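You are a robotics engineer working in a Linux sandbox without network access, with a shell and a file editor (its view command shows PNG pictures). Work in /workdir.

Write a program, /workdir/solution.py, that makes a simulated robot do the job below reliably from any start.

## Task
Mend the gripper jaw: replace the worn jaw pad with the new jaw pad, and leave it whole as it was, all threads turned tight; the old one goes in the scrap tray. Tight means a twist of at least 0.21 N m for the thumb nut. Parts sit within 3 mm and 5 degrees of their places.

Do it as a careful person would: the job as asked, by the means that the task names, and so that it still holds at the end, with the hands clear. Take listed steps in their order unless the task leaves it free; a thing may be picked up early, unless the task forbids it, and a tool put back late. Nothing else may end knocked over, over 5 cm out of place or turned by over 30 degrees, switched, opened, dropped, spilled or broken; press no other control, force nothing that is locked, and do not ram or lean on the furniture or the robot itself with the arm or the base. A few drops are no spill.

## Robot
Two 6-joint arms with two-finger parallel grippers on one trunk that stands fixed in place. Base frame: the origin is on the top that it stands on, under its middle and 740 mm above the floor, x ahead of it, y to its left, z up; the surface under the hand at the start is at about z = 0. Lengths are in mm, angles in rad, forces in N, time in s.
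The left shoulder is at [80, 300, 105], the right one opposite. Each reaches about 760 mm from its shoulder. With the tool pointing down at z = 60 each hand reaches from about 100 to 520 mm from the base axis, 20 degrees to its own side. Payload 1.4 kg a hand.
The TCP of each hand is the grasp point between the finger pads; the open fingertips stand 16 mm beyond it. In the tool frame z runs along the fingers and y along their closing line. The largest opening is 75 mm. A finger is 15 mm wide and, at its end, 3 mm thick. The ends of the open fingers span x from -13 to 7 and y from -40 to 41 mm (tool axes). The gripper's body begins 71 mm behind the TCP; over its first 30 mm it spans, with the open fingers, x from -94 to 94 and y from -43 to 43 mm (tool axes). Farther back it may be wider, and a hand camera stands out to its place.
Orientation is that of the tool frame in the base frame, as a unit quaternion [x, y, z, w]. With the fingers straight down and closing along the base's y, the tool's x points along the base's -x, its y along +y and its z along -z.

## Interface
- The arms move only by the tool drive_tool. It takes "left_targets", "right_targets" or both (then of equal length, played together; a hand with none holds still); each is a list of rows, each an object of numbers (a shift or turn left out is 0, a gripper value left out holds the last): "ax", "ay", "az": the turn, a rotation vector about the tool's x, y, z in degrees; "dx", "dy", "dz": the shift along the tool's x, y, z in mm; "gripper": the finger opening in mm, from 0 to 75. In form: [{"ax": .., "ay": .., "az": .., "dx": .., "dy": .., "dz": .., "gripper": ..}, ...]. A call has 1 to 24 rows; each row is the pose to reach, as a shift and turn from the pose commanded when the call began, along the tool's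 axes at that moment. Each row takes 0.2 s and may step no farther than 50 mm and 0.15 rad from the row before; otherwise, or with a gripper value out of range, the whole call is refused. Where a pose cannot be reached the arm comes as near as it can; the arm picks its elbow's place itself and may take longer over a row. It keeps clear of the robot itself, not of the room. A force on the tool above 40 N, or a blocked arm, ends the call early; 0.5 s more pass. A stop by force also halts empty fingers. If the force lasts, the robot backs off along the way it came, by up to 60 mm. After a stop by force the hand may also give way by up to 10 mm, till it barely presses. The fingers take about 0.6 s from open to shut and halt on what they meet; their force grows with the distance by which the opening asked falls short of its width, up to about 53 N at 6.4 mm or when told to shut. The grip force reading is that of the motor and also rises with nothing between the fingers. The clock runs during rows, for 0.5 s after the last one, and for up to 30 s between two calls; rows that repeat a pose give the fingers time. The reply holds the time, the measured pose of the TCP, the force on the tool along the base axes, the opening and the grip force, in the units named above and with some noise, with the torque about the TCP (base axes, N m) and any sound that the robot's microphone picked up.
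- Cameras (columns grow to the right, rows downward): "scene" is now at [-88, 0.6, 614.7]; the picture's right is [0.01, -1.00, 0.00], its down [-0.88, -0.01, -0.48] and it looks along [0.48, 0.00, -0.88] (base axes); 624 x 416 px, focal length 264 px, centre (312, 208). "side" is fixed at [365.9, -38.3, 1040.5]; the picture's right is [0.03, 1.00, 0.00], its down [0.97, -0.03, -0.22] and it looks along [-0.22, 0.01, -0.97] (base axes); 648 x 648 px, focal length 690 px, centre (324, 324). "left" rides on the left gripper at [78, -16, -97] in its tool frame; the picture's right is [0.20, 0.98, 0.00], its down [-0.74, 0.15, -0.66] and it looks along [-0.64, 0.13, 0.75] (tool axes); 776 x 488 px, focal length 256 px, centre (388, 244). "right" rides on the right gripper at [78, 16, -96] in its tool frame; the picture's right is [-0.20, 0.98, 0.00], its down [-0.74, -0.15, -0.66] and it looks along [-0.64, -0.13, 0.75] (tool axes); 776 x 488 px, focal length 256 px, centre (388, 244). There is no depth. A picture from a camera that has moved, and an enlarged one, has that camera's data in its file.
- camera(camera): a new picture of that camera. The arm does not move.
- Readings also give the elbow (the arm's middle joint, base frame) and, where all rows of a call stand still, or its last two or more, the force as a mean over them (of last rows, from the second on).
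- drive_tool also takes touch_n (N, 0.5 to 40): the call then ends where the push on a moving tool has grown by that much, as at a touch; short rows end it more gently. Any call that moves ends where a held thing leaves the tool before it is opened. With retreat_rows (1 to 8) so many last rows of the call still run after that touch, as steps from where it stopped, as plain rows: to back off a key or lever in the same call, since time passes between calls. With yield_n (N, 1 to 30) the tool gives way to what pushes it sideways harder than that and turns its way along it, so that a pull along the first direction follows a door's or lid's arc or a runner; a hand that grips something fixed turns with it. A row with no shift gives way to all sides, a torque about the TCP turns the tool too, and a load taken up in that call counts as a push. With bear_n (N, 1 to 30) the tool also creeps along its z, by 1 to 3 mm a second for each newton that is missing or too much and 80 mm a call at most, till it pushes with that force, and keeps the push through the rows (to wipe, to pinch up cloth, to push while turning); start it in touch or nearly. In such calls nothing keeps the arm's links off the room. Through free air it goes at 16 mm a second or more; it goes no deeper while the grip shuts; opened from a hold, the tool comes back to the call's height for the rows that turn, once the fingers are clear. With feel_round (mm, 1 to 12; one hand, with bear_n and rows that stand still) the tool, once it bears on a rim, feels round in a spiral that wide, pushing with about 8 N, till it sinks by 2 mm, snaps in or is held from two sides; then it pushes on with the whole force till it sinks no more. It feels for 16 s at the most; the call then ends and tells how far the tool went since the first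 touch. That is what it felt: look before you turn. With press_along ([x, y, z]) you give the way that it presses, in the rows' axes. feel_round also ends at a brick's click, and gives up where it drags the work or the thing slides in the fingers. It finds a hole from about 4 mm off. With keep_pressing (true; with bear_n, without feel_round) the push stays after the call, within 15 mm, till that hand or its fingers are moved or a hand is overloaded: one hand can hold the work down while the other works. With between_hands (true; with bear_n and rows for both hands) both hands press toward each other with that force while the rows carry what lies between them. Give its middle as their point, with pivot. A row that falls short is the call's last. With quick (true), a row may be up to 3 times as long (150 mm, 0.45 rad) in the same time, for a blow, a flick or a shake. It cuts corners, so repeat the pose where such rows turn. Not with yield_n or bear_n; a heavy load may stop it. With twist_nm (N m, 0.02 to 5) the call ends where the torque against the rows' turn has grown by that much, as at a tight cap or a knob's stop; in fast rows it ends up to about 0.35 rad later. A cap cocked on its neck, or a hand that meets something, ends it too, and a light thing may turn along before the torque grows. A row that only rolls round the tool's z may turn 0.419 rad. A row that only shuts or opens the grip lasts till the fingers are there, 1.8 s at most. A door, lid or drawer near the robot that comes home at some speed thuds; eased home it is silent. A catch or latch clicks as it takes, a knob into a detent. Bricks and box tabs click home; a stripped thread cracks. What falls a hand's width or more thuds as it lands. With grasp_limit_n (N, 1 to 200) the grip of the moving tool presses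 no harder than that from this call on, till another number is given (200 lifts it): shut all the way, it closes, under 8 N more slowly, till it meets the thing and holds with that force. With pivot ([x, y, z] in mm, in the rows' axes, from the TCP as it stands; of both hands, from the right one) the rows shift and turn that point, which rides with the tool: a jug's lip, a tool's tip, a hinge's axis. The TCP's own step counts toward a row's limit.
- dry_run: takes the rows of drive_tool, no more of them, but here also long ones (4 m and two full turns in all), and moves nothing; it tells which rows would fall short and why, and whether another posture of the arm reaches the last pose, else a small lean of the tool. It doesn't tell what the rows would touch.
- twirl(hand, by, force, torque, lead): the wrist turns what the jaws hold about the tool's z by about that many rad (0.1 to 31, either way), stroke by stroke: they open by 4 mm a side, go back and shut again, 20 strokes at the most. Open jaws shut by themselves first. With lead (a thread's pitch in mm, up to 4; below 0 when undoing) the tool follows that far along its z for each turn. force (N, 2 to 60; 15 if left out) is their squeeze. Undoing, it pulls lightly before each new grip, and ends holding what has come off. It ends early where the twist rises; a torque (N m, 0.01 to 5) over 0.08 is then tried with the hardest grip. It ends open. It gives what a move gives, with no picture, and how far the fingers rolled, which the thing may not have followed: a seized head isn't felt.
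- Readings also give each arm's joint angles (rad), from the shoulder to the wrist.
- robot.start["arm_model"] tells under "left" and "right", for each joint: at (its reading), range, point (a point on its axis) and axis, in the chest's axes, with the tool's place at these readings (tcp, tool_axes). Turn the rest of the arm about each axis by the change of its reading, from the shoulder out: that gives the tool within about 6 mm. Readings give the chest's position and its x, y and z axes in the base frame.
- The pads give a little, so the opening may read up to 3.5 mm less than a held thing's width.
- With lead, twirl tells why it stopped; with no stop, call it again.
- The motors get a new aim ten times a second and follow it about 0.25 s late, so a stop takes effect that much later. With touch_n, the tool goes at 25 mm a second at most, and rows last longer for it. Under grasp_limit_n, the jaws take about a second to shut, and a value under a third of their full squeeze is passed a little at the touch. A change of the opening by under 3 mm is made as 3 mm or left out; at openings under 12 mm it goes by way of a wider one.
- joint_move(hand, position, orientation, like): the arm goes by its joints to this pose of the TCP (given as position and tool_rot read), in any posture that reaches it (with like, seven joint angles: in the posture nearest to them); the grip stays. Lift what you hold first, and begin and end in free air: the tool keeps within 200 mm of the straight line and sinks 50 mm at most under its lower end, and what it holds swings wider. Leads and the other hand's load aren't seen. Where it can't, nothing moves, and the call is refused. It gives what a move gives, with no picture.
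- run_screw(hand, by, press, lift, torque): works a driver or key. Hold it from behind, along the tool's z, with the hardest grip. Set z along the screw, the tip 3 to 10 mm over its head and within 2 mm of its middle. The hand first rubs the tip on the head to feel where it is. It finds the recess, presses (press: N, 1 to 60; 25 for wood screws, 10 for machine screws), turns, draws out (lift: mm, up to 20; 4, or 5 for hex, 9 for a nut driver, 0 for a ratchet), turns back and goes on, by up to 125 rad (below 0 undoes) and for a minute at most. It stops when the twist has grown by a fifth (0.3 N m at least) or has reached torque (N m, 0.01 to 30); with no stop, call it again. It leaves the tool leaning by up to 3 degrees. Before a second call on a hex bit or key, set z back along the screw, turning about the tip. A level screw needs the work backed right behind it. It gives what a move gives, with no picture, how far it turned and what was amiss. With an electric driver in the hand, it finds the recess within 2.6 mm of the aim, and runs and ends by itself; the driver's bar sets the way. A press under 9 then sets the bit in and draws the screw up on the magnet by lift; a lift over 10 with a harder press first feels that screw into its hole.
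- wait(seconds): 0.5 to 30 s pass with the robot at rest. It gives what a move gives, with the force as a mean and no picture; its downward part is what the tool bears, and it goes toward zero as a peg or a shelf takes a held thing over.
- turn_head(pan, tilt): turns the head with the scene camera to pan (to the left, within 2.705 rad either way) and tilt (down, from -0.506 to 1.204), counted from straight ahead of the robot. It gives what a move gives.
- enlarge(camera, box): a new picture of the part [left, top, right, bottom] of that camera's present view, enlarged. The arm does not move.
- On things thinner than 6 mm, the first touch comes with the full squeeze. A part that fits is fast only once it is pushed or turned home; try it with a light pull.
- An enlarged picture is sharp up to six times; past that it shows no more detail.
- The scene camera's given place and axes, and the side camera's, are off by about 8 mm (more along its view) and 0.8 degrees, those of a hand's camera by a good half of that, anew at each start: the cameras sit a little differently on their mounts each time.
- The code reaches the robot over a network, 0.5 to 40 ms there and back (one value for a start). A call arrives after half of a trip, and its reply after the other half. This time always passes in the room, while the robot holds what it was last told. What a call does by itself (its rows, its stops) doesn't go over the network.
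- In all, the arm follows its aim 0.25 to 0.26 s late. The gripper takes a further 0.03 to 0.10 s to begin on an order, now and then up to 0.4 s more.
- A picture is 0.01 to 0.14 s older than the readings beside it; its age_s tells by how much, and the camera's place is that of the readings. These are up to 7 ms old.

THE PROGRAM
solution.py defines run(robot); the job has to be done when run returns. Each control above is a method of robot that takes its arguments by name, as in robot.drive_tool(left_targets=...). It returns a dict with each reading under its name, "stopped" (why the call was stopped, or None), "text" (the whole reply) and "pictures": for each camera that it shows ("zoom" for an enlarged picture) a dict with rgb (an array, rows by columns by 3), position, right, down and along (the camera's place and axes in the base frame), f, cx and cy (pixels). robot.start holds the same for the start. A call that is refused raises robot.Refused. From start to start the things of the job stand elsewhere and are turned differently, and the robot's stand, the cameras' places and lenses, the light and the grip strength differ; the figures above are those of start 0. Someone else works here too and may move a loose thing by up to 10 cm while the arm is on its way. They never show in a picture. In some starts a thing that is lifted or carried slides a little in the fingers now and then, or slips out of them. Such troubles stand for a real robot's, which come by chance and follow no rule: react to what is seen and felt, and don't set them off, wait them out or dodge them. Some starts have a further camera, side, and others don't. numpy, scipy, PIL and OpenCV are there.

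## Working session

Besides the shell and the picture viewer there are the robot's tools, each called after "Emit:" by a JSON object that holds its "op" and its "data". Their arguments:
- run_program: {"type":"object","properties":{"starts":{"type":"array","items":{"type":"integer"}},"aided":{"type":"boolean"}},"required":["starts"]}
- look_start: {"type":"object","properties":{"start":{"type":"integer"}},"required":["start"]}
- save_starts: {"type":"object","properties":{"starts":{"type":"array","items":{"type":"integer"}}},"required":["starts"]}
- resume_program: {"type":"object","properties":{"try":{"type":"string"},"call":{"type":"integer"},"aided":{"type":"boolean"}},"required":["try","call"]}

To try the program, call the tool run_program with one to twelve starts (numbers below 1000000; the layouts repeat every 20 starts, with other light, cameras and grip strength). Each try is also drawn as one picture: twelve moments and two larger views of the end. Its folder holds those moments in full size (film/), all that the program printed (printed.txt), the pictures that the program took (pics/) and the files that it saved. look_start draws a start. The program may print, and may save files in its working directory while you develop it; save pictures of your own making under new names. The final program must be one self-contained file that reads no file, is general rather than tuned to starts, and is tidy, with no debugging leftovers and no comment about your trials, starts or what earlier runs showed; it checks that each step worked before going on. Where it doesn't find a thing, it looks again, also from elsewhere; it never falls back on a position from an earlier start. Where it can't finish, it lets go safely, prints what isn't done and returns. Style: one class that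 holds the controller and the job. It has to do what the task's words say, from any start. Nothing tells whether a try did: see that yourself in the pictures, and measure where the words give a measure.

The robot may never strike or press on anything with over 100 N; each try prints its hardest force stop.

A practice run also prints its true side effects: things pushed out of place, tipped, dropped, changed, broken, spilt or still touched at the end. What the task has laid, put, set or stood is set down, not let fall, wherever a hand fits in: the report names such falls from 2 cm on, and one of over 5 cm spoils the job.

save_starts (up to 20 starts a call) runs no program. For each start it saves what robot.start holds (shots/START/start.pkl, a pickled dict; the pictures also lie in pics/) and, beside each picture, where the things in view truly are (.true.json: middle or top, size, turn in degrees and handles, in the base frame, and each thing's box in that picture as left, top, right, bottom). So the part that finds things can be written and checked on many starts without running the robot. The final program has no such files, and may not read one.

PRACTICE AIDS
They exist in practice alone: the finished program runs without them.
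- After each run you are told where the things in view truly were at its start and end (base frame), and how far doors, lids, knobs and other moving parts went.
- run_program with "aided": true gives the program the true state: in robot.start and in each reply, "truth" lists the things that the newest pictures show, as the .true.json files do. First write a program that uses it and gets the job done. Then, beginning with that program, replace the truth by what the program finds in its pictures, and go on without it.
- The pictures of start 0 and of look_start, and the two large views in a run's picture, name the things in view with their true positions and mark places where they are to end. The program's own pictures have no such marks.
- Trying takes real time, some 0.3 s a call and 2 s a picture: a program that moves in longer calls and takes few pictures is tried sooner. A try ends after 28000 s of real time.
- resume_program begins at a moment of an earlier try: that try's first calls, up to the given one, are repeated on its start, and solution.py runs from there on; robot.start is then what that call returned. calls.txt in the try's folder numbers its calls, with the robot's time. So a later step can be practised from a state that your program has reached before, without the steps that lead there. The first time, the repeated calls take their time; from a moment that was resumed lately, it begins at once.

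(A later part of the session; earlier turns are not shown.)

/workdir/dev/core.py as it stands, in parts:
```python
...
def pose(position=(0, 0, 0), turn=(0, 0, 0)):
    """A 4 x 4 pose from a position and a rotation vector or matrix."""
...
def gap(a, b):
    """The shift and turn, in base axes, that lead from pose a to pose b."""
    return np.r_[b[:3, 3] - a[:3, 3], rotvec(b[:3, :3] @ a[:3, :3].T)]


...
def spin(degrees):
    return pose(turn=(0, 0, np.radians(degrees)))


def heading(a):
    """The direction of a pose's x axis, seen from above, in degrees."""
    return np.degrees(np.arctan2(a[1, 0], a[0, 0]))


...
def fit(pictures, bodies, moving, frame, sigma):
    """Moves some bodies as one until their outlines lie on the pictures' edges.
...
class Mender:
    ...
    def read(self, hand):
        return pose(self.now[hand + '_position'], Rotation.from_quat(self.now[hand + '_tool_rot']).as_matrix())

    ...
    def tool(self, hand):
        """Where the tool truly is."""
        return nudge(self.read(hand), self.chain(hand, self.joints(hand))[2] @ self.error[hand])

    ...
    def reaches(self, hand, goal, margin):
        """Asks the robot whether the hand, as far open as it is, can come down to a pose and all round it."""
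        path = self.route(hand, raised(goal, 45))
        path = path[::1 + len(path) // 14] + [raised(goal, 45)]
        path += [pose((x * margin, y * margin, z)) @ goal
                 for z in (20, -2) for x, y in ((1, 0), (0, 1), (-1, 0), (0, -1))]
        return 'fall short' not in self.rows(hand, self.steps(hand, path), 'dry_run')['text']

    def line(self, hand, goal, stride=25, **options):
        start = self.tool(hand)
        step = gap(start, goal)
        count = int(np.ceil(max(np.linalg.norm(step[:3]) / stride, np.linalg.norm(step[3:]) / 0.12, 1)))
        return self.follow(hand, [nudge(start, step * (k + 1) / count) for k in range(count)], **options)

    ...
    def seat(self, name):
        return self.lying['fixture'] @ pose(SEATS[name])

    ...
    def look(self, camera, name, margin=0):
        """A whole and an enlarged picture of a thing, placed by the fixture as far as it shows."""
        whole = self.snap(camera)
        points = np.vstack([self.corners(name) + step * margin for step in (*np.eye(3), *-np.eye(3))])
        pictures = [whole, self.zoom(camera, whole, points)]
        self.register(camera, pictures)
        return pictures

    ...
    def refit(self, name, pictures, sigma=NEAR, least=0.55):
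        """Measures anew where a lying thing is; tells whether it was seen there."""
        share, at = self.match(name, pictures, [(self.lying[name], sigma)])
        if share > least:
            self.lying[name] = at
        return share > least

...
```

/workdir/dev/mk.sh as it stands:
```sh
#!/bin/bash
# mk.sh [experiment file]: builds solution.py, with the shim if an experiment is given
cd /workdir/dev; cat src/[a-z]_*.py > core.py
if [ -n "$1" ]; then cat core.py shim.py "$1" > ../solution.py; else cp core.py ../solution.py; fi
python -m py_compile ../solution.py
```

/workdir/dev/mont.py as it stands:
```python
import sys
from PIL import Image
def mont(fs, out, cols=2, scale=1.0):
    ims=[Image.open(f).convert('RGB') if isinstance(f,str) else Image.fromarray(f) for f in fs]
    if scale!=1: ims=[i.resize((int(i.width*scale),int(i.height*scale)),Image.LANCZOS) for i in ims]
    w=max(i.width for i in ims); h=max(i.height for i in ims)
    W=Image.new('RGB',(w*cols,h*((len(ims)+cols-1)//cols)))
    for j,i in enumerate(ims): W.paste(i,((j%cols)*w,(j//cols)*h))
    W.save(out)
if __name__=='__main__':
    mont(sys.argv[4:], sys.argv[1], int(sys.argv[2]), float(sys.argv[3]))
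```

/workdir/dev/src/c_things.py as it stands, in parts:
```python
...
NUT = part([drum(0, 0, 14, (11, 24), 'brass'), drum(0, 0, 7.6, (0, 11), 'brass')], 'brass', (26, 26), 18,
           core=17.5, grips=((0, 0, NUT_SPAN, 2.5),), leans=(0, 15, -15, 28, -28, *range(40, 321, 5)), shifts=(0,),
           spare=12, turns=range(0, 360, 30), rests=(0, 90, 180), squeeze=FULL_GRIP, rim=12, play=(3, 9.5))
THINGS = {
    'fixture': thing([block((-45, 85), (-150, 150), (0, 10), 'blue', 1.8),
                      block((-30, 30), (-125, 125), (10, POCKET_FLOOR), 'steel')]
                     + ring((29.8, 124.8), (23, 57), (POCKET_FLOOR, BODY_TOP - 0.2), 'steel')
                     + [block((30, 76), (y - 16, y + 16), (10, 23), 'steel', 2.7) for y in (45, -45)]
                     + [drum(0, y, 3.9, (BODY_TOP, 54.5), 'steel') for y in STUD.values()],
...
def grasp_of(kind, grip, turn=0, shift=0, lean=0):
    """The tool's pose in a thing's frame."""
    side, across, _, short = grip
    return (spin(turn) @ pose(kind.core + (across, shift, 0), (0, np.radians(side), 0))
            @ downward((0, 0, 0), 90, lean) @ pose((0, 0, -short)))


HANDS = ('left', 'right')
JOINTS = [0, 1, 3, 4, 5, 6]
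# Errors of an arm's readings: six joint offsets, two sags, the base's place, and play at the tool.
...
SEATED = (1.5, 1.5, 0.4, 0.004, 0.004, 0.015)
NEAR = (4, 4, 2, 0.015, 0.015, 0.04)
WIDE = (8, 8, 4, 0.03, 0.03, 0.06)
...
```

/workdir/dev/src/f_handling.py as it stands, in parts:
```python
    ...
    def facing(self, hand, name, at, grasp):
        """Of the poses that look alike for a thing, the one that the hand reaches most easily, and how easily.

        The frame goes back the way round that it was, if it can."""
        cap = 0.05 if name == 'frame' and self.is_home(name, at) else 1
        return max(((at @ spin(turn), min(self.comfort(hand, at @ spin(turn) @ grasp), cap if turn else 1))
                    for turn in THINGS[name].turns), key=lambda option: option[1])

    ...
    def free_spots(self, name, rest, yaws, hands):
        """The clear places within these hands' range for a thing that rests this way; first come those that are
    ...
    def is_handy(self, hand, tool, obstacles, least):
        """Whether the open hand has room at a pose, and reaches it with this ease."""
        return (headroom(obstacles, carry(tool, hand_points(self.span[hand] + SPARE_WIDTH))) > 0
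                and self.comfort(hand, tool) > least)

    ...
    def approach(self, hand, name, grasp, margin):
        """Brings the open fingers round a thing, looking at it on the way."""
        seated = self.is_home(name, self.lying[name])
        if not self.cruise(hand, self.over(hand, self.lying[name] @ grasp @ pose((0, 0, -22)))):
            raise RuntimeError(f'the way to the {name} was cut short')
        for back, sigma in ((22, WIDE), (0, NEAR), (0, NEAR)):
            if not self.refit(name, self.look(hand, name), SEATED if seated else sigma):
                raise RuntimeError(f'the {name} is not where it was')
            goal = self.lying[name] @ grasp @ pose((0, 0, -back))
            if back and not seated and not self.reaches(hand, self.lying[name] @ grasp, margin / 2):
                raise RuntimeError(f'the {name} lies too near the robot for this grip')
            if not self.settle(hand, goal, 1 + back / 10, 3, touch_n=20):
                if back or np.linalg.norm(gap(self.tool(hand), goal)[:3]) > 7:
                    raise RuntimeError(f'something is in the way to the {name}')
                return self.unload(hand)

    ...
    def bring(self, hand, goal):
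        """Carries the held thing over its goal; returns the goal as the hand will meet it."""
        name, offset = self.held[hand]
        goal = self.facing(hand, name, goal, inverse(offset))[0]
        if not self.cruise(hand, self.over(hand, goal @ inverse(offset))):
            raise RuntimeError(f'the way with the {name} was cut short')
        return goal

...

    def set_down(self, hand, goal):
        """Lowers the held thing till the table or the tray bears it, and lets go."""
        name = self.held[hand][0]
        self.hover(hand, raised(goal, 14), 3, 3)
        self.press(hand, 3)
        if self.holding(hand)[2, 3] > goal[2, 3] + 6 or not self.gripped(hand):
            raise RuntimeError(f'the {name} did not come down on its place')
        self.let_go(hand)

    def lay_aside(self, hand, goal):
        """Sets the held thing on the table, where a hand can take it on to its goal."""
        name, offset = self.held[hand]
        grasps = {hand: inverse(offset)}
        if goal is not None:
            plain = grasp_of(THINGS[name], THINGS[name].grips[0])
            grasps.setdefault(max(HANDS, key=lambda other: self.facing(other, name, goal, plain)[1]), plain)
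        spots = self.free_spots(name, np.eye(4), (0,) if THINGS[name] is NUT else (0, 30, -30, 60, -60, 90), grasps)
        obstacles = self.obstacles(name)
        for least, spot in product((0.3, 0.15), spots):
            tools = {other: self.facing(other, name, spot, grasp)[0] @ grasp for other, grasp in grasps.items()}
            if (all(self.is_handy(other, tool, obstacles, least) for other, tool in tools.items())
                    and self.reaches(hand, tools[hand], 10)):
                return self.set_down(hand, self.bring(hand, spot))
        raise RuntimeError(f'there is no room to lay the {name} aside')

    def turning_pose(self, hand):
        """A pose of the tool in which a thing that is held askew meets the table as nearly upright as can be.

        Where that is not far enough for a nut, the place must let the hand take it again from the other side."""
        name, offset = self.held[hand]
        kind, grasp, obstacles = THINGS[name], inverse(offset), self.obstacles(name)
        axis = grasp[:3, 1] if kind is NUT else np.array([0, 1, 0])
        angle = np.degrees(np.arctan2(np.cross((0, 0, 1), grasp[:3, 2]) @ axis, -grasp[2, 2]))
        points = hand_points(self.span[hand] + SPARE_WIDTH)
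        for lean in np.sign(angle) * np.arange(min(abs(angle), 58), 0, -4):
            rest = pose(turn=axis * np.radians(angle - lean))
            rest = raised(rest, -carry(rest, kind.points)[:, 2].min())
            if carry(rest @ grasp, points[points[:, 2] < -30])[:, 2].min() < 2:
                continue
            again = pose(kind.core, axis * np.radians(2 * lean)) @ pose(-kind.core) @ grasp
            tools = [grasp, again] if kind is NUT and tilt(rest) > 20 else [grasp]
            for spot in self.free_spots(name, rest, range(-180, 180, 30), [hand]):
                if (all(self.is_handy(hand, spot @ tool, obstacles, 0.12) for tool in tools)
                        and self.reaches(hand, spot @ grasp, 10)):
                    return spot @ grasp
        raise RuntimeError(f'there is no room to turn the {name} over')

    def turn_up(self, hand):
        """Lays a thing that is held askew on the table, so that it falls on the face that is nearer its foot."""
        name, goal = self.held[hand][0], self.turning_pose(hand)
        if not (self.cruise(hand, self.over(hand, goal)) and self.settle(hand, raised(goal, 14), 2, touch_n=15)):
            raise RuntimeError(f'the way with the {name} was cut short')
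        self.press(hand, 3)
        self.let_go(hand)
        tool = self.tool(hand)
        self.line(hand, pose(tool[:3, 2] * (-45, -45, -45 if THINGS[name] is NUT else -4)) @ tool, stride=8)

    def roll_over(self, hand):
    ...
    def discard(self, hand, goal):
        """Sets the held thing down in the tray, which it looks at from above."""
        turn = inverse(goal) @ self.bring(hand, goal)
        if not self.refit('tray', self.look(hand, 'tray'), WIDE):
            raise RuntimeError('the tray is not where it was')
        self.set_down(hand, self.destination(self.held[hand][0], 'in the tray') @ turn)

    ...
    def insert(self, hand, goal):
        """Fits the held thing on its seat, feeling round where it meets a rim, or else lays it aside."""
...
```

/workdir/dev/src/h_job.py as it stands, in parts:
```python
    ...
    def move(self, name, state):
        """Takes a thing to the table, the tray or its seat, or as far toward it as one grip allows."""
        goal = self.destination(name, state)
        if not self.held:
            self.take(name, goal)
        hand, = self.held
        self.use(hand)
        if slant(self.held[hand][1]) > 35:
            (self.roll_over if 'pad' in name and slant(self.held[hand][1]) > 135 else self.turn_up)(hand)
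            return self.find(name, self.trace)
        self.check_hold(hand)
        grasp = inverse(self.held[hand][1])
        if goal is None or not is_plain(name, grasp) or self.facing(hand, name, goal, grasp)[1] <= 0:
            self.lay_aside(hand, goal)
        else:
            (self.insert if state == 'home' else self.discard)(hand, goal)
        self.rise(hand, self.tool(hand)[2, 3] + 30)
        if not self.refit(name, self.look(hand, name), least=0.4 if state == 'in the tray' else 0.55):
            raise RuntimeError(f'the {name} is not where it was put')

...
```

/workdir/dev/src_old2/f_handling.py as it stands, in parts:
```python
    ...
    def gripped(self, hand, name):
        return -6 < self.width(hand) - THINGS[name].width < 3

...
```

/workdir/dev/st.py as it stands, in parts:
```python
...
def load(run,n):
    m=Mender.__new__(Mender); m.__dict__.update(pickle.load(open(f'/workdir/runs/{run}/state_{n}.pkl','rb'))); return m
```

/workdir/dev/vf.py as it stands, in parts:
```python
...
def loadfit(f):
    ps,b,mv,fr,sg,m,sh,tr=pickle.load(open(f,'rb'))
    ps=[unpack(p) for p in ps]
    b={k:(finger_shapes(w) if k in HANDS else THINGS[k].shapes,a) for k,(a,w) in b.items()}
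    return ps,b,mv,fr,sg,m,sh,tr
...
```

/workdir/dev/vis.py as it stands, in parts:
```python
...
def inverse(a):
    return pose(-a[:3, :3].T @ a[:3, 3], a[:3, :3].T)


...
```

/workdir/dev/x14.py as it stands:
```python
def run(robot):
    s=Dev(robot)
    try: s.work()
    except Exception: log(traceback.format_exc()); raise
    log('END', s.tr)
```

View /tmp/a.png

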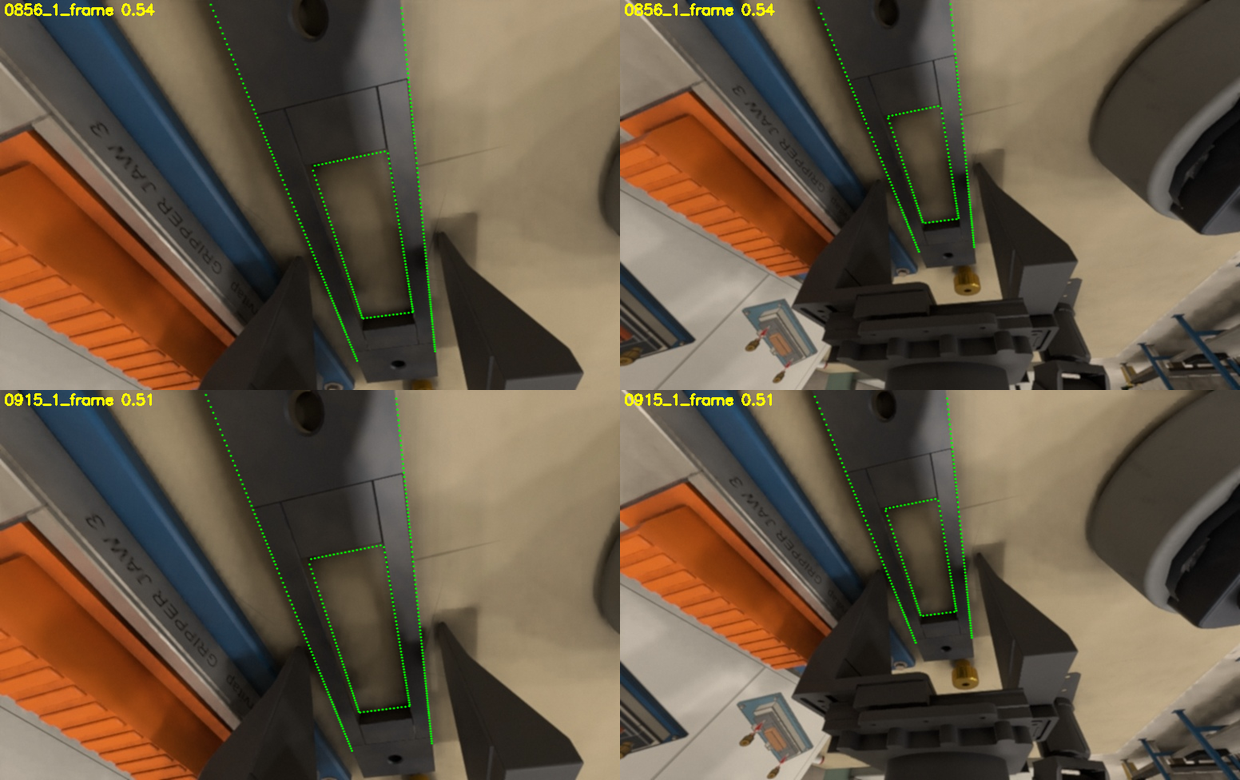

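```bash
cd /workdir/runs; grep -v -E 'likely|weigh|fit fixture' 036_start319/log.txt | awk '/^57[0-9] /{f=1} /^59[5-9] /{f=0} f' | cut -c1-230 | tail -24; cd ../dev; cat st.py; cat > fs.py <<'E'
import glob,random,sys
from vf import *
random.seed(1); rng=np.random.default_rng(0)
for kind in ('frame','new_pad','worn_pad','left_nut','right_nut'):
    fs=glob.glob(f'/workdir/runs/036_*/fit_*_{kind}.pkl'); random.shuffle(fs); T=[];F=[]
    for f in fs:
        ps,b,mv,fr,sg,m,sh,tr=loadfit(f)
        if tuple(sg)!=NEAR or len(ps)!=2 or ps[0]['f']>260: continue
        T.append(sh)
        if len(F)<25:
            a=rng.uniform(0,6.3); d=pose(np.array([np.cos(a),np.sin(a),0])*rng.uniform(25,60))@fr@spin(rng.normal(0,10))@inverse(fr)
            b2={k:(s,d@x if k in mv else x) for k,(s,x) in b.items()}
            mm,s2,_=fit(ps,b2,mv,d@fr,WIDE); F.append((round(s2,2),int(np.linalg.norm(gap(m@fr,mm@d@fr)[:3]))))
        if len(T)>150: break
    print(kind,len(T),'true',np.sort(T)[:12],'\n  false',sorted([(float(a),b) for a,b in F if b>8])[::-1][:8])
E
python fs.py
```

```text
      [573:1] check_hold fit new pad share 0.92 moved [-0.27 -0.06 -0.07] [-0.04  0.1   0.29] centre [256.69 -29.93  52.04] tilt 0 [-0.06  0.23] yaw -0.3 TRUE ([250.0, -30.0, 51.0], 90.0, 1)
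574 t812 press<insert<move l x7 {'bear_n': 5, 'press_along': [0.19183900950772584, -0.0028274128704977074, 0.9814223352703741]} at [256.31 -26.17  63.43] yaw 89 sl 12 F [0.4, -1.8, 4.2] M [0.18, 0.01, -0.02] w 28.3 
575 t814 press<insert<move l x7 {'bear_n': 5, 'press_along': [0.20151775798536375, -0.007435507834233437, 0.9794566383662929]} at [256.81 -25.87  63.19] yaw 89 sl 12 F [2.8, -4.9, 6.1] M [0.33, -0.03, -0.02] w 28.3 
      [577:1] check_hold fit new pad share 0.86 moved [-0.3   2.54  0.68] [-0.26  0.06  0.2 ] centre [256.58 -27.07  45.06] tilt 1 [-0.61  1.31] yaw -0.3 TRUE ([250.0, -30.0, 43.0], 90.0, 1)
578 t831 press<insert<move l x7 {'bear_n': 5, 'press_along': [0.2058958977985495, -0.011777991754644892, 0.9785030189937876], 'feel_round': 5} at [257.85 -25.01  60.59] yaw 89 sl 15 F [-2.9, 1.4, 4.7] M [-0.35, -0.04, -0.02] w 28.
      [580:1] check_hold fit new pad share 0.83 moved [-0.42  1.53  0.43] [4.59 0.04 0.24] centre [256.41 -27.5   43.59] tilt 1 [-0.59 -0.29] yaw -0.5 TRUE ([249.0, -30.0, 42.0], 90.0, 0)
581 t833 line<unload<insert l x1  at [256.63 -25.6   61.51] yaw 89 sl 15 F [-1.2, -0.3, 4.6] M [-0.21, -0.06, -0.03] w 28.0 
582 t834 rise<insert<move l x1 {'touch_n': 15} at [256.56 -24.38  63.37] yaw 89 sl 14 F [-0.7, -0.6, 0.1] M [-0.04, 0.0, -0.03] w 28.3 
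583 t835 rise<insert<move l x1 {'touch_n': 15} at [255.24 -16.97  66.21] yaw 90 sl 13 F [-1.4, 0.9, -1.0] M [-0.08, 0.01, 0.02] w 28.3 
584 t835 rise<insert<move l x1 {'touch_n': 15} at [254.73 -16.47  69.97] yaw 90 sl 12 F [-1.8, 2.9, -2.6] M [-0.04, 0.05, -0.04] w 28.3 
!!!! mishap new pad there is no room to lay the new pad aside
#### mishap at call 584
585 t837 rise<draw_back<recover l x2 {'touch_n': 15} at [254.01 -16.19  98.6 ] yaw 90 sl 12 F [-4.0, 5.7, -4.6] M [-0.09, 0.0, -0.03] w 28.3 
586 t838 rise<draw_back<recover l x1 {'touch_n': 15} at [255.14 -16.18 103.41] yaw 90 sl 12 F [-0.5, 0.2, -1.1] M [-0.05, -0.01, -0.03] w 28.3 
587 t844 cruise<rest<draw_back l x24  at [241.11 443.78 116.78] yaw -145 sl 2 F [-2.8, -2.3, -2.4] M [-0.03, 0.03, 0.05] w 28.3 
588 t844 cruise<rest<draw_back l x2  at [199.41 466.34 114.79] yaw -130 sl 0 F [1.7, 0.2, 0.5] M [-0.09, -0.01, 0.01] w 28.3 
      [590:0] search fit tray share 0.77 moved [ 1.33 -1.29 -2.46] [ 0.19  0.06 -0.01] centre [ 268.07 -320.61   14.69] tilt 0 [ 0.06 -0.19] yaw 0.0 TRUE ([260.0, -320.0, 18.0], -90.0, 0)
      [590:1] search fit tray share 0.76 moved [ 0.07 -0.06 -0.1 ] [-0.01  0.01 -0.01] centre [ 268.14 -320.67   14.59] tilt 0 [ 0.08 -0.19] yaw 0.0 TRUE ([260.0, -320.0, 18.0], -90.0, 0)
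      [591:0] search fit tray share 0.80 moved [-4.94  3.44 -2.51] [ 0.18 -0.04  0.03] centre [ 268.05 -320.61   14.64] tilt 0 [-0.04 -0.18] yaw 0.0 TRUE ([260.0, -320.0, 18.0], -90.0, 0)
      [591:1] search fit tray share 0.79 moved [ 0.03 -0.02 -0.04] [ 0.01 -0.01 -0.  ] centre [ 268.07 -320.64   14.6 ] tilt 0 [-0.05 -0.19] yaw 0.0 TRUE ([260.0, -320.0, 18.0], -90.0, 0)
>>>> review ['tray'] unseen []
#### move new pad home at call 591
      [593:2] check_hold fit new pad share 0.96 moved [ 1.7   1.53 -1.33] [-0.54  0.37  0.31] centre [199.42 465.79  95.84] tilt 16 [ 9.79 12.29] yaw 140.4 TRUE ([193.0, 467.0, 96.0], -130.0, 16)
594 t851 cruise<bring<bring l x24  at [249.06  28.98 116.19] yaw 97 sl 13 F [-3.4, 3.4, -3.1] M [0.03, 0.01, 0.0] w 28.3 
import pickle,sys,time
from core import *
np.set_printoptions(precision=2, suppress=True, linewidth=170)
def load(run,n):
    m=Mender.__new__(Mender); m.__dict__.update(pickle.load(open(f'/workdir/runs/{run}/state_{n}.pkl','rb'))); return m
frame 66 true [0.51 0.52 0.52 0.54 0.57 0.58 0.59 0.6  0.66 0.68 0.7  0.74] 
  false [(0.86, 20), (0.76, 54), (0.74, 58), (0.74, 24), (0.7, 39), (0.7, 34), (0.7, 24), (0.68, 42)]
new_pad 144 true [0.7  0.72 0.72 0.73 0.73 0.74 0.74 0.75 0.78 0.78 0.79 0.79] 
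  false [(0.72, 46), (0.64, 42), (0.55, 22), (0.53, 27), (0.49, 25), (0.48, 41), (0.45, 32), (0.42, 51)]
worn_pad 19 true [0.32 0.33 0.36 0.4  0.44 0.46 0.49 0.69 0.91 0.92 0.92 0.93] 
  false [(0.69, 23), (0.66, 29), (0.6, 15), (0.59, 40), (0.55, 43), (0.53, 46), (0.51, 56), (0.49, 53)]
left_nut 56 true [0.63 0.65 0.67 0.68 0.68 0.69 0.7  0.7  0.7  0.7  0.71 0.71] 
  false [(0.59, 9), (0.12, 54), (0.08, 57), (0.05, 71), (0.05, 12), (0.04, 48), (0.04, 25), (0.03, 50)]
right_nut 62 true [0.   0.   0.53 0.65 0.65 0.66 0.66 0.67 0.68 0.68 0.68 0.68] 
  false [(0.21, 52), (0.15, 42), (0.07, 68), (0.07, 26), (0.04, 43), (0.04, 24), (0.01, 26), (0.0, 57)]
```

```bash
cd /workdir/dev; rm -rf src_old6; cp -r src src_old6; python - <<'E'
def sub(f, a, b):
    s=open(f).read(); assert s.count(a)==1,(f,a,s.count(a)); open(f,'w').write(s.replace(a,b))
F='src/f_handling.py'
sub(F,'''    def set_down(self, hand, goal):''','''    def set_down(self, hand, goal, within=6):''')
sub(F,'goal[2, 3] + 6 or not self.gripped(hand)','goal[2, 3] + within or not self.gripped(hand)')
sub(F,"'in the tray') @ turn)","'in the tray') @ turn, within=14)")
sub('src/h_job.py',"least=0.4 if state == 'in the tray' else 0.55","least=0.3 if state == 'in the tray' else 0.5")
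sub(F,'''        for back, sigma in ((22, WIDE), (0, NEAR), (0, NEAR)):
            if not self.refit(name, self.look(hand, name), SEATED if seated else sigma):''','''        for back, sigma, least in ((22, WIDE, 0.55), (0, NEAR, 0.45), (0, NEAR, 0.45)):
            if not self.refit(name, self.look(hand, name), SEATED if seated else sigma, least):''')
sub(F,'''        grasps = {hand: inverse(offset)}
        if goal is not None:
            plain = grasp_of(THINGS[name], THINGS[name].grips[0])
            grasps.setdefault(max(HANDS, key=lambda other: self.facing(other, name, goal, plain)[1]), plain)
        spots = self.free_spots(name, np.eye(4), (0,) if THINGS[name] is NUT else (0, 30, -30, 60, -60, 90), grasps)
        obstacles = self.obstacles(name)
        for least, spot in product((0.3, 0.15), spots):
            tools = {other: self.facing(other, name, spot, grasp)[0] @ grasp for other, grasp in grasps.items()}
            if (all(self.is_handy(other, tool, obstacles, least) for other, tool in tools.items())
                    and self.reaches(hand, tools[hand], 10)):
                return self.set_down(hand, self.bring(hand, spot))
''','''        kind, obstacles, teams = THINGS[name], self.obstacles(name), [{hand: inverse(offset)}]
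        if goal is not None:
            plain = grasp_of(kind, kind.grips[0])
            teams.insert(0, {max(HANDS, key=lambda other: self.facing(other, name, goal, plain)[1]): plain, **teams[0]})
        for grasps, least in product(teams, (0.3, 0.15)):
            for spot in self.free_spots(name, np.eye(4), (0,) if kind is NUT else (0, 30, -30, 60, -60, 90), grasps):
                tools = {other: self.facing(other, name, spot, grasp)[0] @ grasp for other, grasp in grasps.items()}
                if (all(self.is_handy(other, tool, obstacles, least) for other, tool in tools.items())
                        and self.reaches(hand, tools[hand], 10)):
                    return self.set_down(hand, self.bring(hand, spot))
''')
sub(F,'"""Sets the held thing on the table, where a hand can take it on to its goal."""','"""Sets the held thing on the table, if possible where the best hand for its goal can take it on."""')
sub(F,'''                        and self.reaches(hand, spot @ grasp, 10)):
''','''                        and self.is_handy(hand, withdrawn(kind, spot @ grasp), obstacles, -1)
                        and self.reaches(hand, spot @ grasp, 10)):
''')
sub(F,'''        tool = self.tool(hand)
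        self.line(hand, pose(tool[:3, 2] * (-45, -45, -45 if THINGS[name] is NUT else -4)) @ tool, stride=8)
''','''        self.line(hand, withdrawn(THINGS[name], self.tool(hand)), stride=8)
''')
sub('src/c_things.py','''HANDS = ('left', 'right')
''','''def withdrawn(kind, tool):
    """The tool's pose after it has drawn back from a thing that it laid down askew."""
    return pose(tool[:3, 2] * (-45, -45, -45 if kind is NUT else -4)) @ tool


HANDS = ('left', 'right')
''')
E
./mk.sh x14.py; awk 'length>120{print FILENAME": "FNR}' src/*.py; cat > t8.py <<'E'
from st import *
m=load('036_start319',584); m.reaches=lambda *a:True
m.bring=lambda h,g:g; m.set_down=lambda h,g:print('spot',g[:3,3],heading(g))
t=time.time(); m.lay_aside('left',m.seat('new pad')); print(time.time()-t)
E
python t8.py
```

```text
spot [250. 160.   0.] 90.0
0.22025251388549805
```

Emit:
{"op": "run_program", "data": {"starts": [400,401,402,403,404,405,406,407,408,409,410,411], "aided": true}}

```text
start 400: the program ran to its end; ended at 1256 s after 882 calls; force stops 0; side effects: none; picture: runs/043_start400/film.png
truly, at the start (base frame, mm): new jaw pad middle [252.0, 298.0, 13.0], turned -57.0 degrees; clamp frame middle [250.0, -30.0, 38.0], turned -90.0 degrees; thumb nut middle [250.0, 60.0, 55.0], turned -90.0 degrees; thumb nut middle [250.0, -120.0, 55.0], turned -90.0 degrees; worn jaw pad middle [250.0, -30.0, 42.0], turned -90.0 degrees; jaw scrap top [260.0, -320.0, 4.0], turned -90.0 degrees; scrap tray middle [260.0, -320.0, 18.0], turned -90.0 degrees; marker pen middle [620.0, 440.0, 9.0], turned -75.0 degrees; leaflet middle [455.0, 8.0, 133.0], turned -86.0 degrees; folding rule middle [620.0, -510.0, 17.0], turned -97.0 degrees
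truly, at the end (base frame, mm): new jaw pad middle [249.0, -30.0, 42.0], turned -90.0 degrees; clamp frame middle [249.0, -30.0, 38.0], turned -90.0 degrees; thumb nut middle [250.0, 60.0, 54.0], turned -179.0 degrees; thumb nut middle [250.0, -120.0, 55.0], turned -17.0 degrees; worn jaw pad middle [259.0, -320.0, 17.0], turned 89.0 degrees; jaw scrap top [260.0, -320.0, 4.0], turned -90.0 degrees; scrap tray middle [260.0, -320.0, 18.0], turned -90.0 degrees; folding rule middle [620.0, -510.0, 17.0], turned -97.0 degrees; marker pen middle [620.0, 440.0, 9.0], turned -75.0 degrees
The right nut bears 0.55 N m.
The left nut bears 0.52 N m.
The right nut bears 0.43 N m.
The jaw is mended.

start 401: the program ran to its end; ended at 1563 s after 1084 calls; force stops 0; side effects: none; picture: runs/043_start401/film.png
truly, at the start (base frame, mm): new jaw pad middle [254.0, 235.0, 13.0], turned -159.0 degrees; clamp frame middle [300.0, 20.0, 38.0], turned -90.0 degrees; thumb nut middle [300.0, 110.0, 55.0], turned -90.0 degrees; thumb nut middle [300.0, -70.0, 55.0], turned -90.0 degrees; worn jaw pad middle [300.0, 20.0, 42.0], turned -90.0 degrees; jaw scrap top [310.0, -270.0, 4.0], turned -90.0 degrees; scrap tray middle [310.0, -270.0, 18.0], turned -90.0 degrees; leaflet middle [547.0, 66.0, 133.0], turned -94.0 degrees; folding rule middle [670.0, -460.0, 17.0], turned -97.0 degrees; marker pen middle [670.0, 490.0, 9.0], turned -75.0 degrees
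truly, at the end (base frame, mm): new jaw pad middle [299.0, 19.0, 42.0], turned 90.0 degrees; clamp frame middle [299.0, 20.0, 38.0], turned -90.0 degrees; thumb nut middle [300.0, 110.0, 54.0], turned -62.0 degrees; thumb nut middle [300.0, -70.0, 55.0], turned 97.0 degrees; worn jaw pad middle [312.0, -272.0, 17.0], turned -91.0 degrees; jaw scrap top [310.0, -270.0, 4.0], turned -90.0 degrees; scrap tray middle [310.0, -270.0, 18.0], turned -90.0 degrees
Mishap: the way with the right nut was cut short.
Mishap: the left nut has slipped out of the fingers.
The right nut bears 0.35 N m.
The left nut bears 0.37 N m.
The right nut bears 0.35 N m.
The jaw is mended.

start 402: the program ran to its end; ended at 1326 s after 898 calls; force stops 0; side effects: none; picture: runs/043_start402/film.png
truly, at the start (base frame, mm): new jaw pad middle [259.0, 240.0, 13.0], turned 96.0 degrees; clamp frame middle [250.0, -30.0, 38.0], turned -90.0 degrees; thumb nut middle [250.0, 60.0, 55.0], turned -90.0 degrees; thumb nut middle [250.0, -120.0, 55.0], turned -90.0 degrees; worn jaw pad middle [250.0, -30.0, 42.0], turned -90.0 degrees; jaw scrap top [260.0, -320.0, 4.0], turned -90.0 degrees; scrap tray middle [260.0, -320.0, 18.0], turned -90.0 degrees; leaflet middle [571.0, -144.0, 133.0], turned -84.0 degrees; marker pen middle [620.0, 440.0, 9.0], turned -75.0 degrees; folding rule middle [620.0, -510.0, 17.0], turned -97.0 degrees
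truly, at the end (base frame, mm): new jaw pad middle [250.0, -30.0, 42.0], turned 90.0 degrees; clamp frame middle [249.0, -30.0, 38.0], turned -90.0 degrees; thumb nut middle [250.0, 60.0, 54.0], turned 72.0 degrees; thumb nut middle [250.0, -120.0, 55.0], turned 41.0 degrees; worn jaw pad middle [263.0, -320.0, 17.0], turned 90.0 degrees; jaw scrap top [260.0, -320.0, 4.0], turned -90.0 degrees; scrap tray middle [260.0, -320.0, 18.0], turned -90.0 degrees; marker pen middle [620.0, 440.0, 9.0], turned -75.0 degrees; folding rule middle [620.0, -510.0, 17.0], turned -97.0 degrees
The right nut bears 0.35 N m.
The left nut bears 0.45 N m.
The right nut bears 0.39 N m.
The jaw is mended.

start 403: the program ran to its end; ended at 1265 s after 857 calls; force stops 0; side effects: none; picture: runs/043_start403/film.png
truly, at the start (base frame, mm): new jaw pad middle [318.0, 277.0, 13.0], turned -13.0 degrees; clamp frame middle [250.0, -30.0, 38.0], turned -90.0 degrees; thumb nut middle [250.0, 60.0, 55.0], turned -90.0 degrees; thumb nut middle [250.0, -120.0, 55.0], turned -90.0 degrees; worn jaw pad middle [250.0, -30.0, 42.0], turned -90.0 degrees; jaw scrap top [260.0, -320.0, 4.0], turned -90.0 degrees; scrap tray middle [260.0, -320.0, 18.0], turned -90.0 degrees; marker pen middle [620.0, 440.0, 9.0], turned -75.0 degrees; leaflet middle [572.0, -55.0, 133.0], turned -84.0 degrees; folding rule middle [620.0, -510.0, 17.0], turned -97.0 degrees
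truly, at the end (base frame, mm): new jaw pad middle [249.0, -31.0, 42.0], turned -90.0 degrees; clamp frame middle [249.0, -30.0, 38.0], turned -90.0 degrees; thumb nut middle [250.0, 60.0, 54.0], turned -145.0 degrees; thumb nut middle [250.0, -120.0, 55.0], turned -13.0 degrees; worn jaw pad middle [261.0, -319.0, 17.0], turned 90.0 degrees; jaw scrap top [260.0, -320.0, 4.0], turned -90.0 degrees; scrap tray middle [260.0, -320.0, 18.0], turned -90.0 degrees; folding rule middle [620.0, -510.0, 17.0], turned -97.0 degrees; marker pen middle [620.0, 440.0, 9.0], turned -75.0 degrees
The right nut bears 0.66 N m.
The left nut bears 0.55 N m.
The right nut bears 0.43 N m.
The jaw is mended.

start 404: the program ran to its end; ended at 1213 s after 838 calls; force stops 0; side effects: none; picture: runs/043_start404/film.png
truly, at the start (base frame, mm): new jaw pad middle [265.0, 325.0, 13.0], turned 172.0 degrees; clamp frame middle [300.0, 20.0, 38.0], turned -90.0 degrees; thumb nut middle [300.0, 110.0, 55.0], turned -90.0 degrees; thumb nut middle [300.0, -70.0, 55.0], turned -90.0 degrees; worn jaw pad middle [300.0, 20.0, 42.0], turned -90.0 degrees; jaw scrap top [310.0, -270.0, 4.0], turned -90.0 degrees; scrap tray middle [310.0, -270.0, 18.0], turned -90.0 degrees; leaflet middle [536.0, -52.0, 133.0], turned -82.0 degrees; folding rule middle [670.0, -460.0, 17.0], turned -97.0 degrees; marker pen middle [670.0, 490.0, 9.0], turned -75.0 degrees
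truly, at the end (base frame, mm): new jaw pad middle [300.0, 19.0, 42.0], turned 90.0 degrees; clamp frame middle [299.0, 20.0, 38.0], turned -90.0 degrees; thumb nut middle [300.0, 110.0, 54.0], turned 177.0 degrees; thumb nut middle [300.0, -70.0, 55.0], turned 77.0 degrees; worn jaw pad middle [310.0, -272.0, 17.0], turned -91.0 degrees; jaw scrap top [310.0, -270.0, 4.0], turned -90.0 degrees; scrap tray middle [310.0, -270.0, 18.0], turned -90.0 degrees
The right nut bears 0.39 N m.
The left nut bears 0.43 N m.
The right nut bears 0.51 N m.
The jaw is mended.

start 405: the program ran to its end; ended at 1317 s after 930 calls; force stops 0; side effects: none; picture: runs/043_start405/film.png
truly, at the start (base frame, mm): new jaw pad middle [72.0, 165.0, 13.0], turned -160.0 degrees; clamp frame middle [250.0, 70.0, 38.0], turned -90.0 degrees; thumb nut middle [250.0, 160.0, 55.0], turned -90.0 degrees; thumb nut middle [250.0, -20.0, 55.0], turned -90.0 degrees; worn jaw pad middle [250.0, 70.0, 42.0], turned -90.0 degrees; jaw scrap top [260.0, -220.0, 4.0], turned -90.0 degrees; scrap tray middle [260.0, -220.0, 18.0], turned -90.0 degrees; leaflet middle [468.0, 127.0, 133.0], turned -77.0 degrees; folding rule middle [620.0, -410.0, 17.0], turned -97.0 degrees; marker pen middle [620.0, 540.0, 9.0], turned -75.0 degrees
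truly, at the end (base frame, mm): new jaw pad middle [249.0, 70.0, 42.0], turned -90.0 degrees; clamp frame middle [249.0, 69.0, 38.0], turned -90.0 degrees; thumb nut middle [250.0, 160.0, 54.0], turned 83.0 degrees; thumb nut middle [250.0, -20.0, 55.0], turned -121.0 degrees; worn jaw pad middle [262.0, -221.0, 17.0], turned -90.0 degrees; jaw scrap top [260.0, -220.0, 4.0], turned -90.0 degrees; scrap tray middle [260.0, -220.0, 18.0], turned -90.0 degrees; leaflet middle [468.0, 127.0, 133.0], turned -77.0 degrees; folding rule middle [620.0, -410.0, 17.0], turned -97.0 degrees; marker pen middle [620.0, 540.0, 9.0], turned -75.0 degrees
The right nut bears 0.35 N m.
The left nut bears 0.40 N m.
The right nut bears 0.52 N m.
The jaw is mended.

start 406: the program ran to its end; ended at 1227 s after 835 calls; force stops 1, the hardest at 40 N; side effects: none; picture: runs/043_start406/film.png
truly, at the start (base frame, mm): new jaw pad middle [192.0, 176.0, 13.0], turned -81.0 degrees; clamp frame middle [300.0, -80.0, 38.0], turned -90.0 degrees; thumb nut middle [300.0, 10.0, 55.0], turned -90.0 degrees; thumb nut middle [300.0, -170.0, 55.0], turned -90.0 degrees; worn jaw pad middle [300.0, -80.0, 42.0], turned -90.0 degrees; jaw scrap top [310.0, -370.0, 4.0], turned -90.0 degrees; scrap tray middle [310.0, -370.0, 18.0], turned -90.0 degrees; marker pen middle [670.0, 390.0, 9.0], turned -75.0 degrees; leaflet middle [620.0, -35.0, 133.0], turned -85.0 degrees; folding rule middle [670.0, -560.0, 17.0], turned -97.0 degrees
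truly, at the end (base frame, mm): new jaw pad middle [300.0, -81.0, 42.0], turned -90.0 degrees; clamp frame middle [299.0, -80.0, 38.0], turned -90.0 degrees; thumb nut middle [300.0, 10.0, 54.0], turned 7.0 degrees; thumb nut middle [300.0, -170.0, 55.0], turned 78.0 degrees; worn jaw pad middle [310.0, -369.0, 17.0], turned 90.0 degrees; jaw scrap top [310.0, -370.0, 4.0], turned -90.0 degrees; scrap tray middle [310.0, -370.0, 18.0], turned -90.0 degrees
Mishap: the right nut was stopped on its way down.
The right nut bears 0.57 N m.
The left nut bears 0.46 N m.
The right nut bears 0.45 N m.
The jaw is mended.

start 407: the program ran to its end; ended at 1354 s after 949 calls; force stops 0; side effects: none; picture: runs/043_start407/film.png
truly, at the start (base frame, mm): new jaw pad middle [212.0, 393.0, 13.0], turned -170.0 degrees; clamp frame middle [200.0, 70.0, 38.0], turned -90.0 degrees; thumb nut middle [200.0, 160.0, 55.0], turned -90.0 degrees; thumb nut middle [200.0, -20.0, 55.0], turned -90.0 degrees; worn jaw pad middle [200.0, 70.0, 42.0], turned -90.0 degrees; jaw scrap top [210.0, -220.0, 4.0], turned -90.0 degrees; leaflet middle [505.0, 121.0, 133.0], turned -82.0 degrees; folding rule middle [570.0, -410.0, 17.0], turned -97.0 degrees; scrap tray middle [210.0, -220.0, 18.0], turned -90.0 degrees; marker pen middle [570.0, 540.0, 9.0], turned -75.0 degrees
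truly, at the end (base frame, mm): new jaw pad middle [199.0, 70.0, 42.0], turned 90.0 degrees; clamp frame middle [199.0, 71.0, 38.0], turned -90.0 degrees; thumb nut middle [200.0, 160.0, 54.0], turned -119.0 degrees; thumb nut middle [200.0, -20.0, 55.0], turned -157.0 degrees; worn jaw pad middle [213.0, -220.0, 17.0], turned -90.0 degrees; jaw scrap top [210.0, -220.0, 4.0], turned -90.0 degrees; scrap tray middle [210.0, -220.0, 18.0], turned -90.0 degrees; marker pen middle [570.0, 540.0, 9.0], turned -75.0 degrees; folding rule middle [570.0, -410.0, 17.0], turned -97.0 degrees
Mishap: the right nut is not where it was.
The right nut bears 0.36 N m.
The left nut bears 0.40 N m.
The right nut bears 0.36 N m.
The jaw is mended.

start 408: the program ran to its end; ended at 1189 s after 831 calls; force stops 0; side effects: none; picture: runs/043_start408/film.png
truly, at the start (base frame, mm): new jaw pad middle [234.0, 214.0, 13.0], turned -3.0 degrees; clamp frame middle [250.0, -80.0, 38.0], turned -90.0 degrees; thumb nut middle [250.0, 10.0, 55.0], turned -90.0 degrees; thumb nut middle [250.0, -170.0, 55.0], turned -90.0 degrees; worn jaw pad middle [250.0, -80.0, 42.0], turned -90.0 degrees; jaw scrap top [260.0, -370.0, 4.0], turned -90.0 degrees; scrap tray middle [260.0, -370.0, 18.0], turned -90.0 degrees; marker pen middle [620.0, 390.0, 9.0], turned -75.0 degrees; leaflet middle [565.0, -57.0, 133.0], turned -79.0 degrees; folding rule middle [620.0, -560.0, 17.0], turned -97.0 degrees
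truly, at the end (base frame, mm): new jaw pad middle [250.0, -80.0, 42.0], turned -90.0 degrees; clamp frame middle [249.0, -79.0, 38.0], turned -90.0 degrees; thumb nut middle [250.0, 10.0, 54.0], turned -102.0 degrees; thumb nut middle [250.0, -170.0, 55.0], turned -39.0 degrees; worn jaw pad middle [265.0, -369.0, 17.0], turned 90.0 degrees; jaw scrap top [263.0, -369.0, 4.0], turned -90.0 degrees; scrap tray middle [263.0, -369.0, 18.0], turned -90.0 degrees; folding rule middle [620.0, -560.0, 17.0], turned -97.0 degrees; marker pen middle [620.0, 390.0, 9.0], turned -75.0 degrees
The right nut bears 0.42 N m.
The left nut bears 0.37 N m.
The right nut bears 0.48 N m.
The jaw is mended.

start 409: the program ran to its end; ended at 1440 s after 1010 calls; force stops 0; side effects: none; picture: runs/043_start409/film.png
truly, at the start (base frame, mm): new jaw pad middle [189.0, 351.0, 13.0], turned 102.0 degrees; clamp frame middle [300.0, 120.0, 38.0], turned -90.0 degrees; thumb nut middle [300.0, 210.0, 55.0], turned -90.0 degrees; thumb nut middle [300.0, 30.0, 55.0], turned -90.0 degrees; worn jaw pad middle [300.0, 120.0, 42.0], turned -90.0 degrees; jaw scrap top [310.0, -170.0, 4.0], turned -90.0 degrees; scrap tray middle [310.0, -170.0, 18.0], turned -90.0 degrees; leaflet middle [588.0, 84.0, 133.0], turned -105.0 degrees; folding rule middle [670.0, -360.0, 17.0], turned -97.0 degrees; marker pen middle [670.0, 590.0, 9.0], turned -75.0 degrees
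truly, at the end (base frame, mm): new jaw pad middle [300.0, 120.0, 42.0], turned 90.0 degrees; clamp frame middle [300.0, 120.0, 38.0], turned -91.0 degrees; thumb nut middle [300.0, 210.0, 54.0], turned -136.0 degrees; thumb nut middle [300.0, 30.0, 55.0], turned 102.0 degrees; worn jaw pad middle [310.0, -171.0, 17.0], turned -90.0 degrees; jaw scrap top [310.0, -170.0, 4.0], turned -90.0 degrees; scrap tray middle [310.0, -170.0, 18.0], turned -90.0 degrees
Mishap: the left nut has slipped out of the fingers.
Mishap: the worn pad was stopped on its way down.
Mishap: the new pad has slipped out of the fingers.
The right nut bears 0.35 N m.
The left nut bears 0.35 N m.
The right nut bears 0.36 N m.
The jaw is mended.

start 410: the program ran to its end; ended at 1245 s after 855 calls; force stops 0; side effects: none; picture: runs/043_start410/film.png
truly, at the start (base frame, mm): new jaw pad middle [270.0, 237.0, 13.0], turned 124.0 degrees; clamp frame middle [250.0, -30.0, 38.0], turned -90.0 degrees; thumb nut middle [250.0, 60.0, 55.0], turned -90.0 degrees; thumb nut middle [250.0, -120.0, 55.0], turned -90.0 degrees; worn jaw pad middle [250.0, -30.0, 42.0], turned -90.0 degrees; jaw scrap top [260.0, -320.0, 4.0], turned -90.0 degrees; scrap tray middle [260.0, -320.0, 18.0], turned -90.0 degrees; leaflet middle [504.0, 96.0, 133.0], turned -86.0 degrees; marker pen middle [620.0, 440.0, 9.0], turned -75.0 degrees; folding rule middle [620.0, -510.0, 17.0], turned -97.0 degrees
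truly, at the end (base frame, mm): new jaw pad middle [249.0, -30.0, 42.0], turned 90.0 degrees; clamp frame middle [249.0, -30.0, 38.0], turned -90.0 degrees; thumb nut middle [250.0, 60.0, 54.0], turned -144.0 degrees; thumb nut middle [250.0, -120.0, 55.0], turned -110.0 degrees; worn jaw pad middle [259.0, -320.0, 17.0], turned 90.0 degrees; jaw scrap top [260.0, -320.0, 4.0], turned -90.0 degrees; scrap tray middle [260.0, -320.0, 18.0], turned -90.0 degrees; folding rule middle [620.0, -510.0, 17.0], turned -97.0 degrees; marker pen middle [620.0, 440.0, 9.0], turned -75.0 degrees
The right nut bears 0.35 N m.
The left nut bears 0.50 N m.
The right nut bears 0.35 N m.
The jaw is mended.

start 411: the program ran to its end; ended at 1286 s after 905 calls; force stops 0; side effects: none; picture: runs/043_start411/film.png
truly, at the start (base frame, mm): new jaw pad middle [168.0, 210.0, 13.0], turned 59.0 degrees; clamp frame middle [200.0, -80.0, 38.0], turned -90.0 degrees; thumb nut middle [200.0, 10.0, 55.0], turned -90.0 degrees; thumb nut middle [200.0, -170.0, 55.0], turned -90.0 degrees; worn jaw pad middle [200.0, -80.0, 42.0], turned -90.0 degrees; jaw scrap top [210.0, -370.0, 4.0], turned -90.0 degrees; scrap tray middle [210.0, -370.0, 18.0], turned -90.0 degrees; marker pen middle [570.0, 390.0, 9.0], turned -75.0 degrees; leaflet middle [496.0, -71.0, 133.0], turned -109.0 degrees; folding rule middle [570.0, -560.0, 17.0], turned -97.0 degrees
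truly, at the end (base frame, mm): new jaw pad middle [200.0, -81.0, 42.0], turned 90.0 degrees; clamp frame middle [199.0, -80.0, 38.0], turned -90.0 degrees; thumb nut middle [200.0, 10.0, 54.0], turned 54.0 degrees; thumb nut middle [200.0, -170.0, 55.0], turned -45.0 degrees; worn jaw pad middle [209.0, -370.0, 17.0], turned 90.0 degrees; jaw scrap top [210.0, -370.0, 4.0], turned -90.0 degrees; scrap tray middle [210.0, -370.0, 18.0], turned -90.0 degrees; folding rule middle [570.0, -560.0, 17.0], turned -97.0 degrees; marker pen middle [570.0, 390.0, 9.0], turned -75.0 degrees
The right nut bears 0.56 N m.
The left nut bears 0.38 N m.
The right nut bears 0.35 N m.
The jaw is mended.
```

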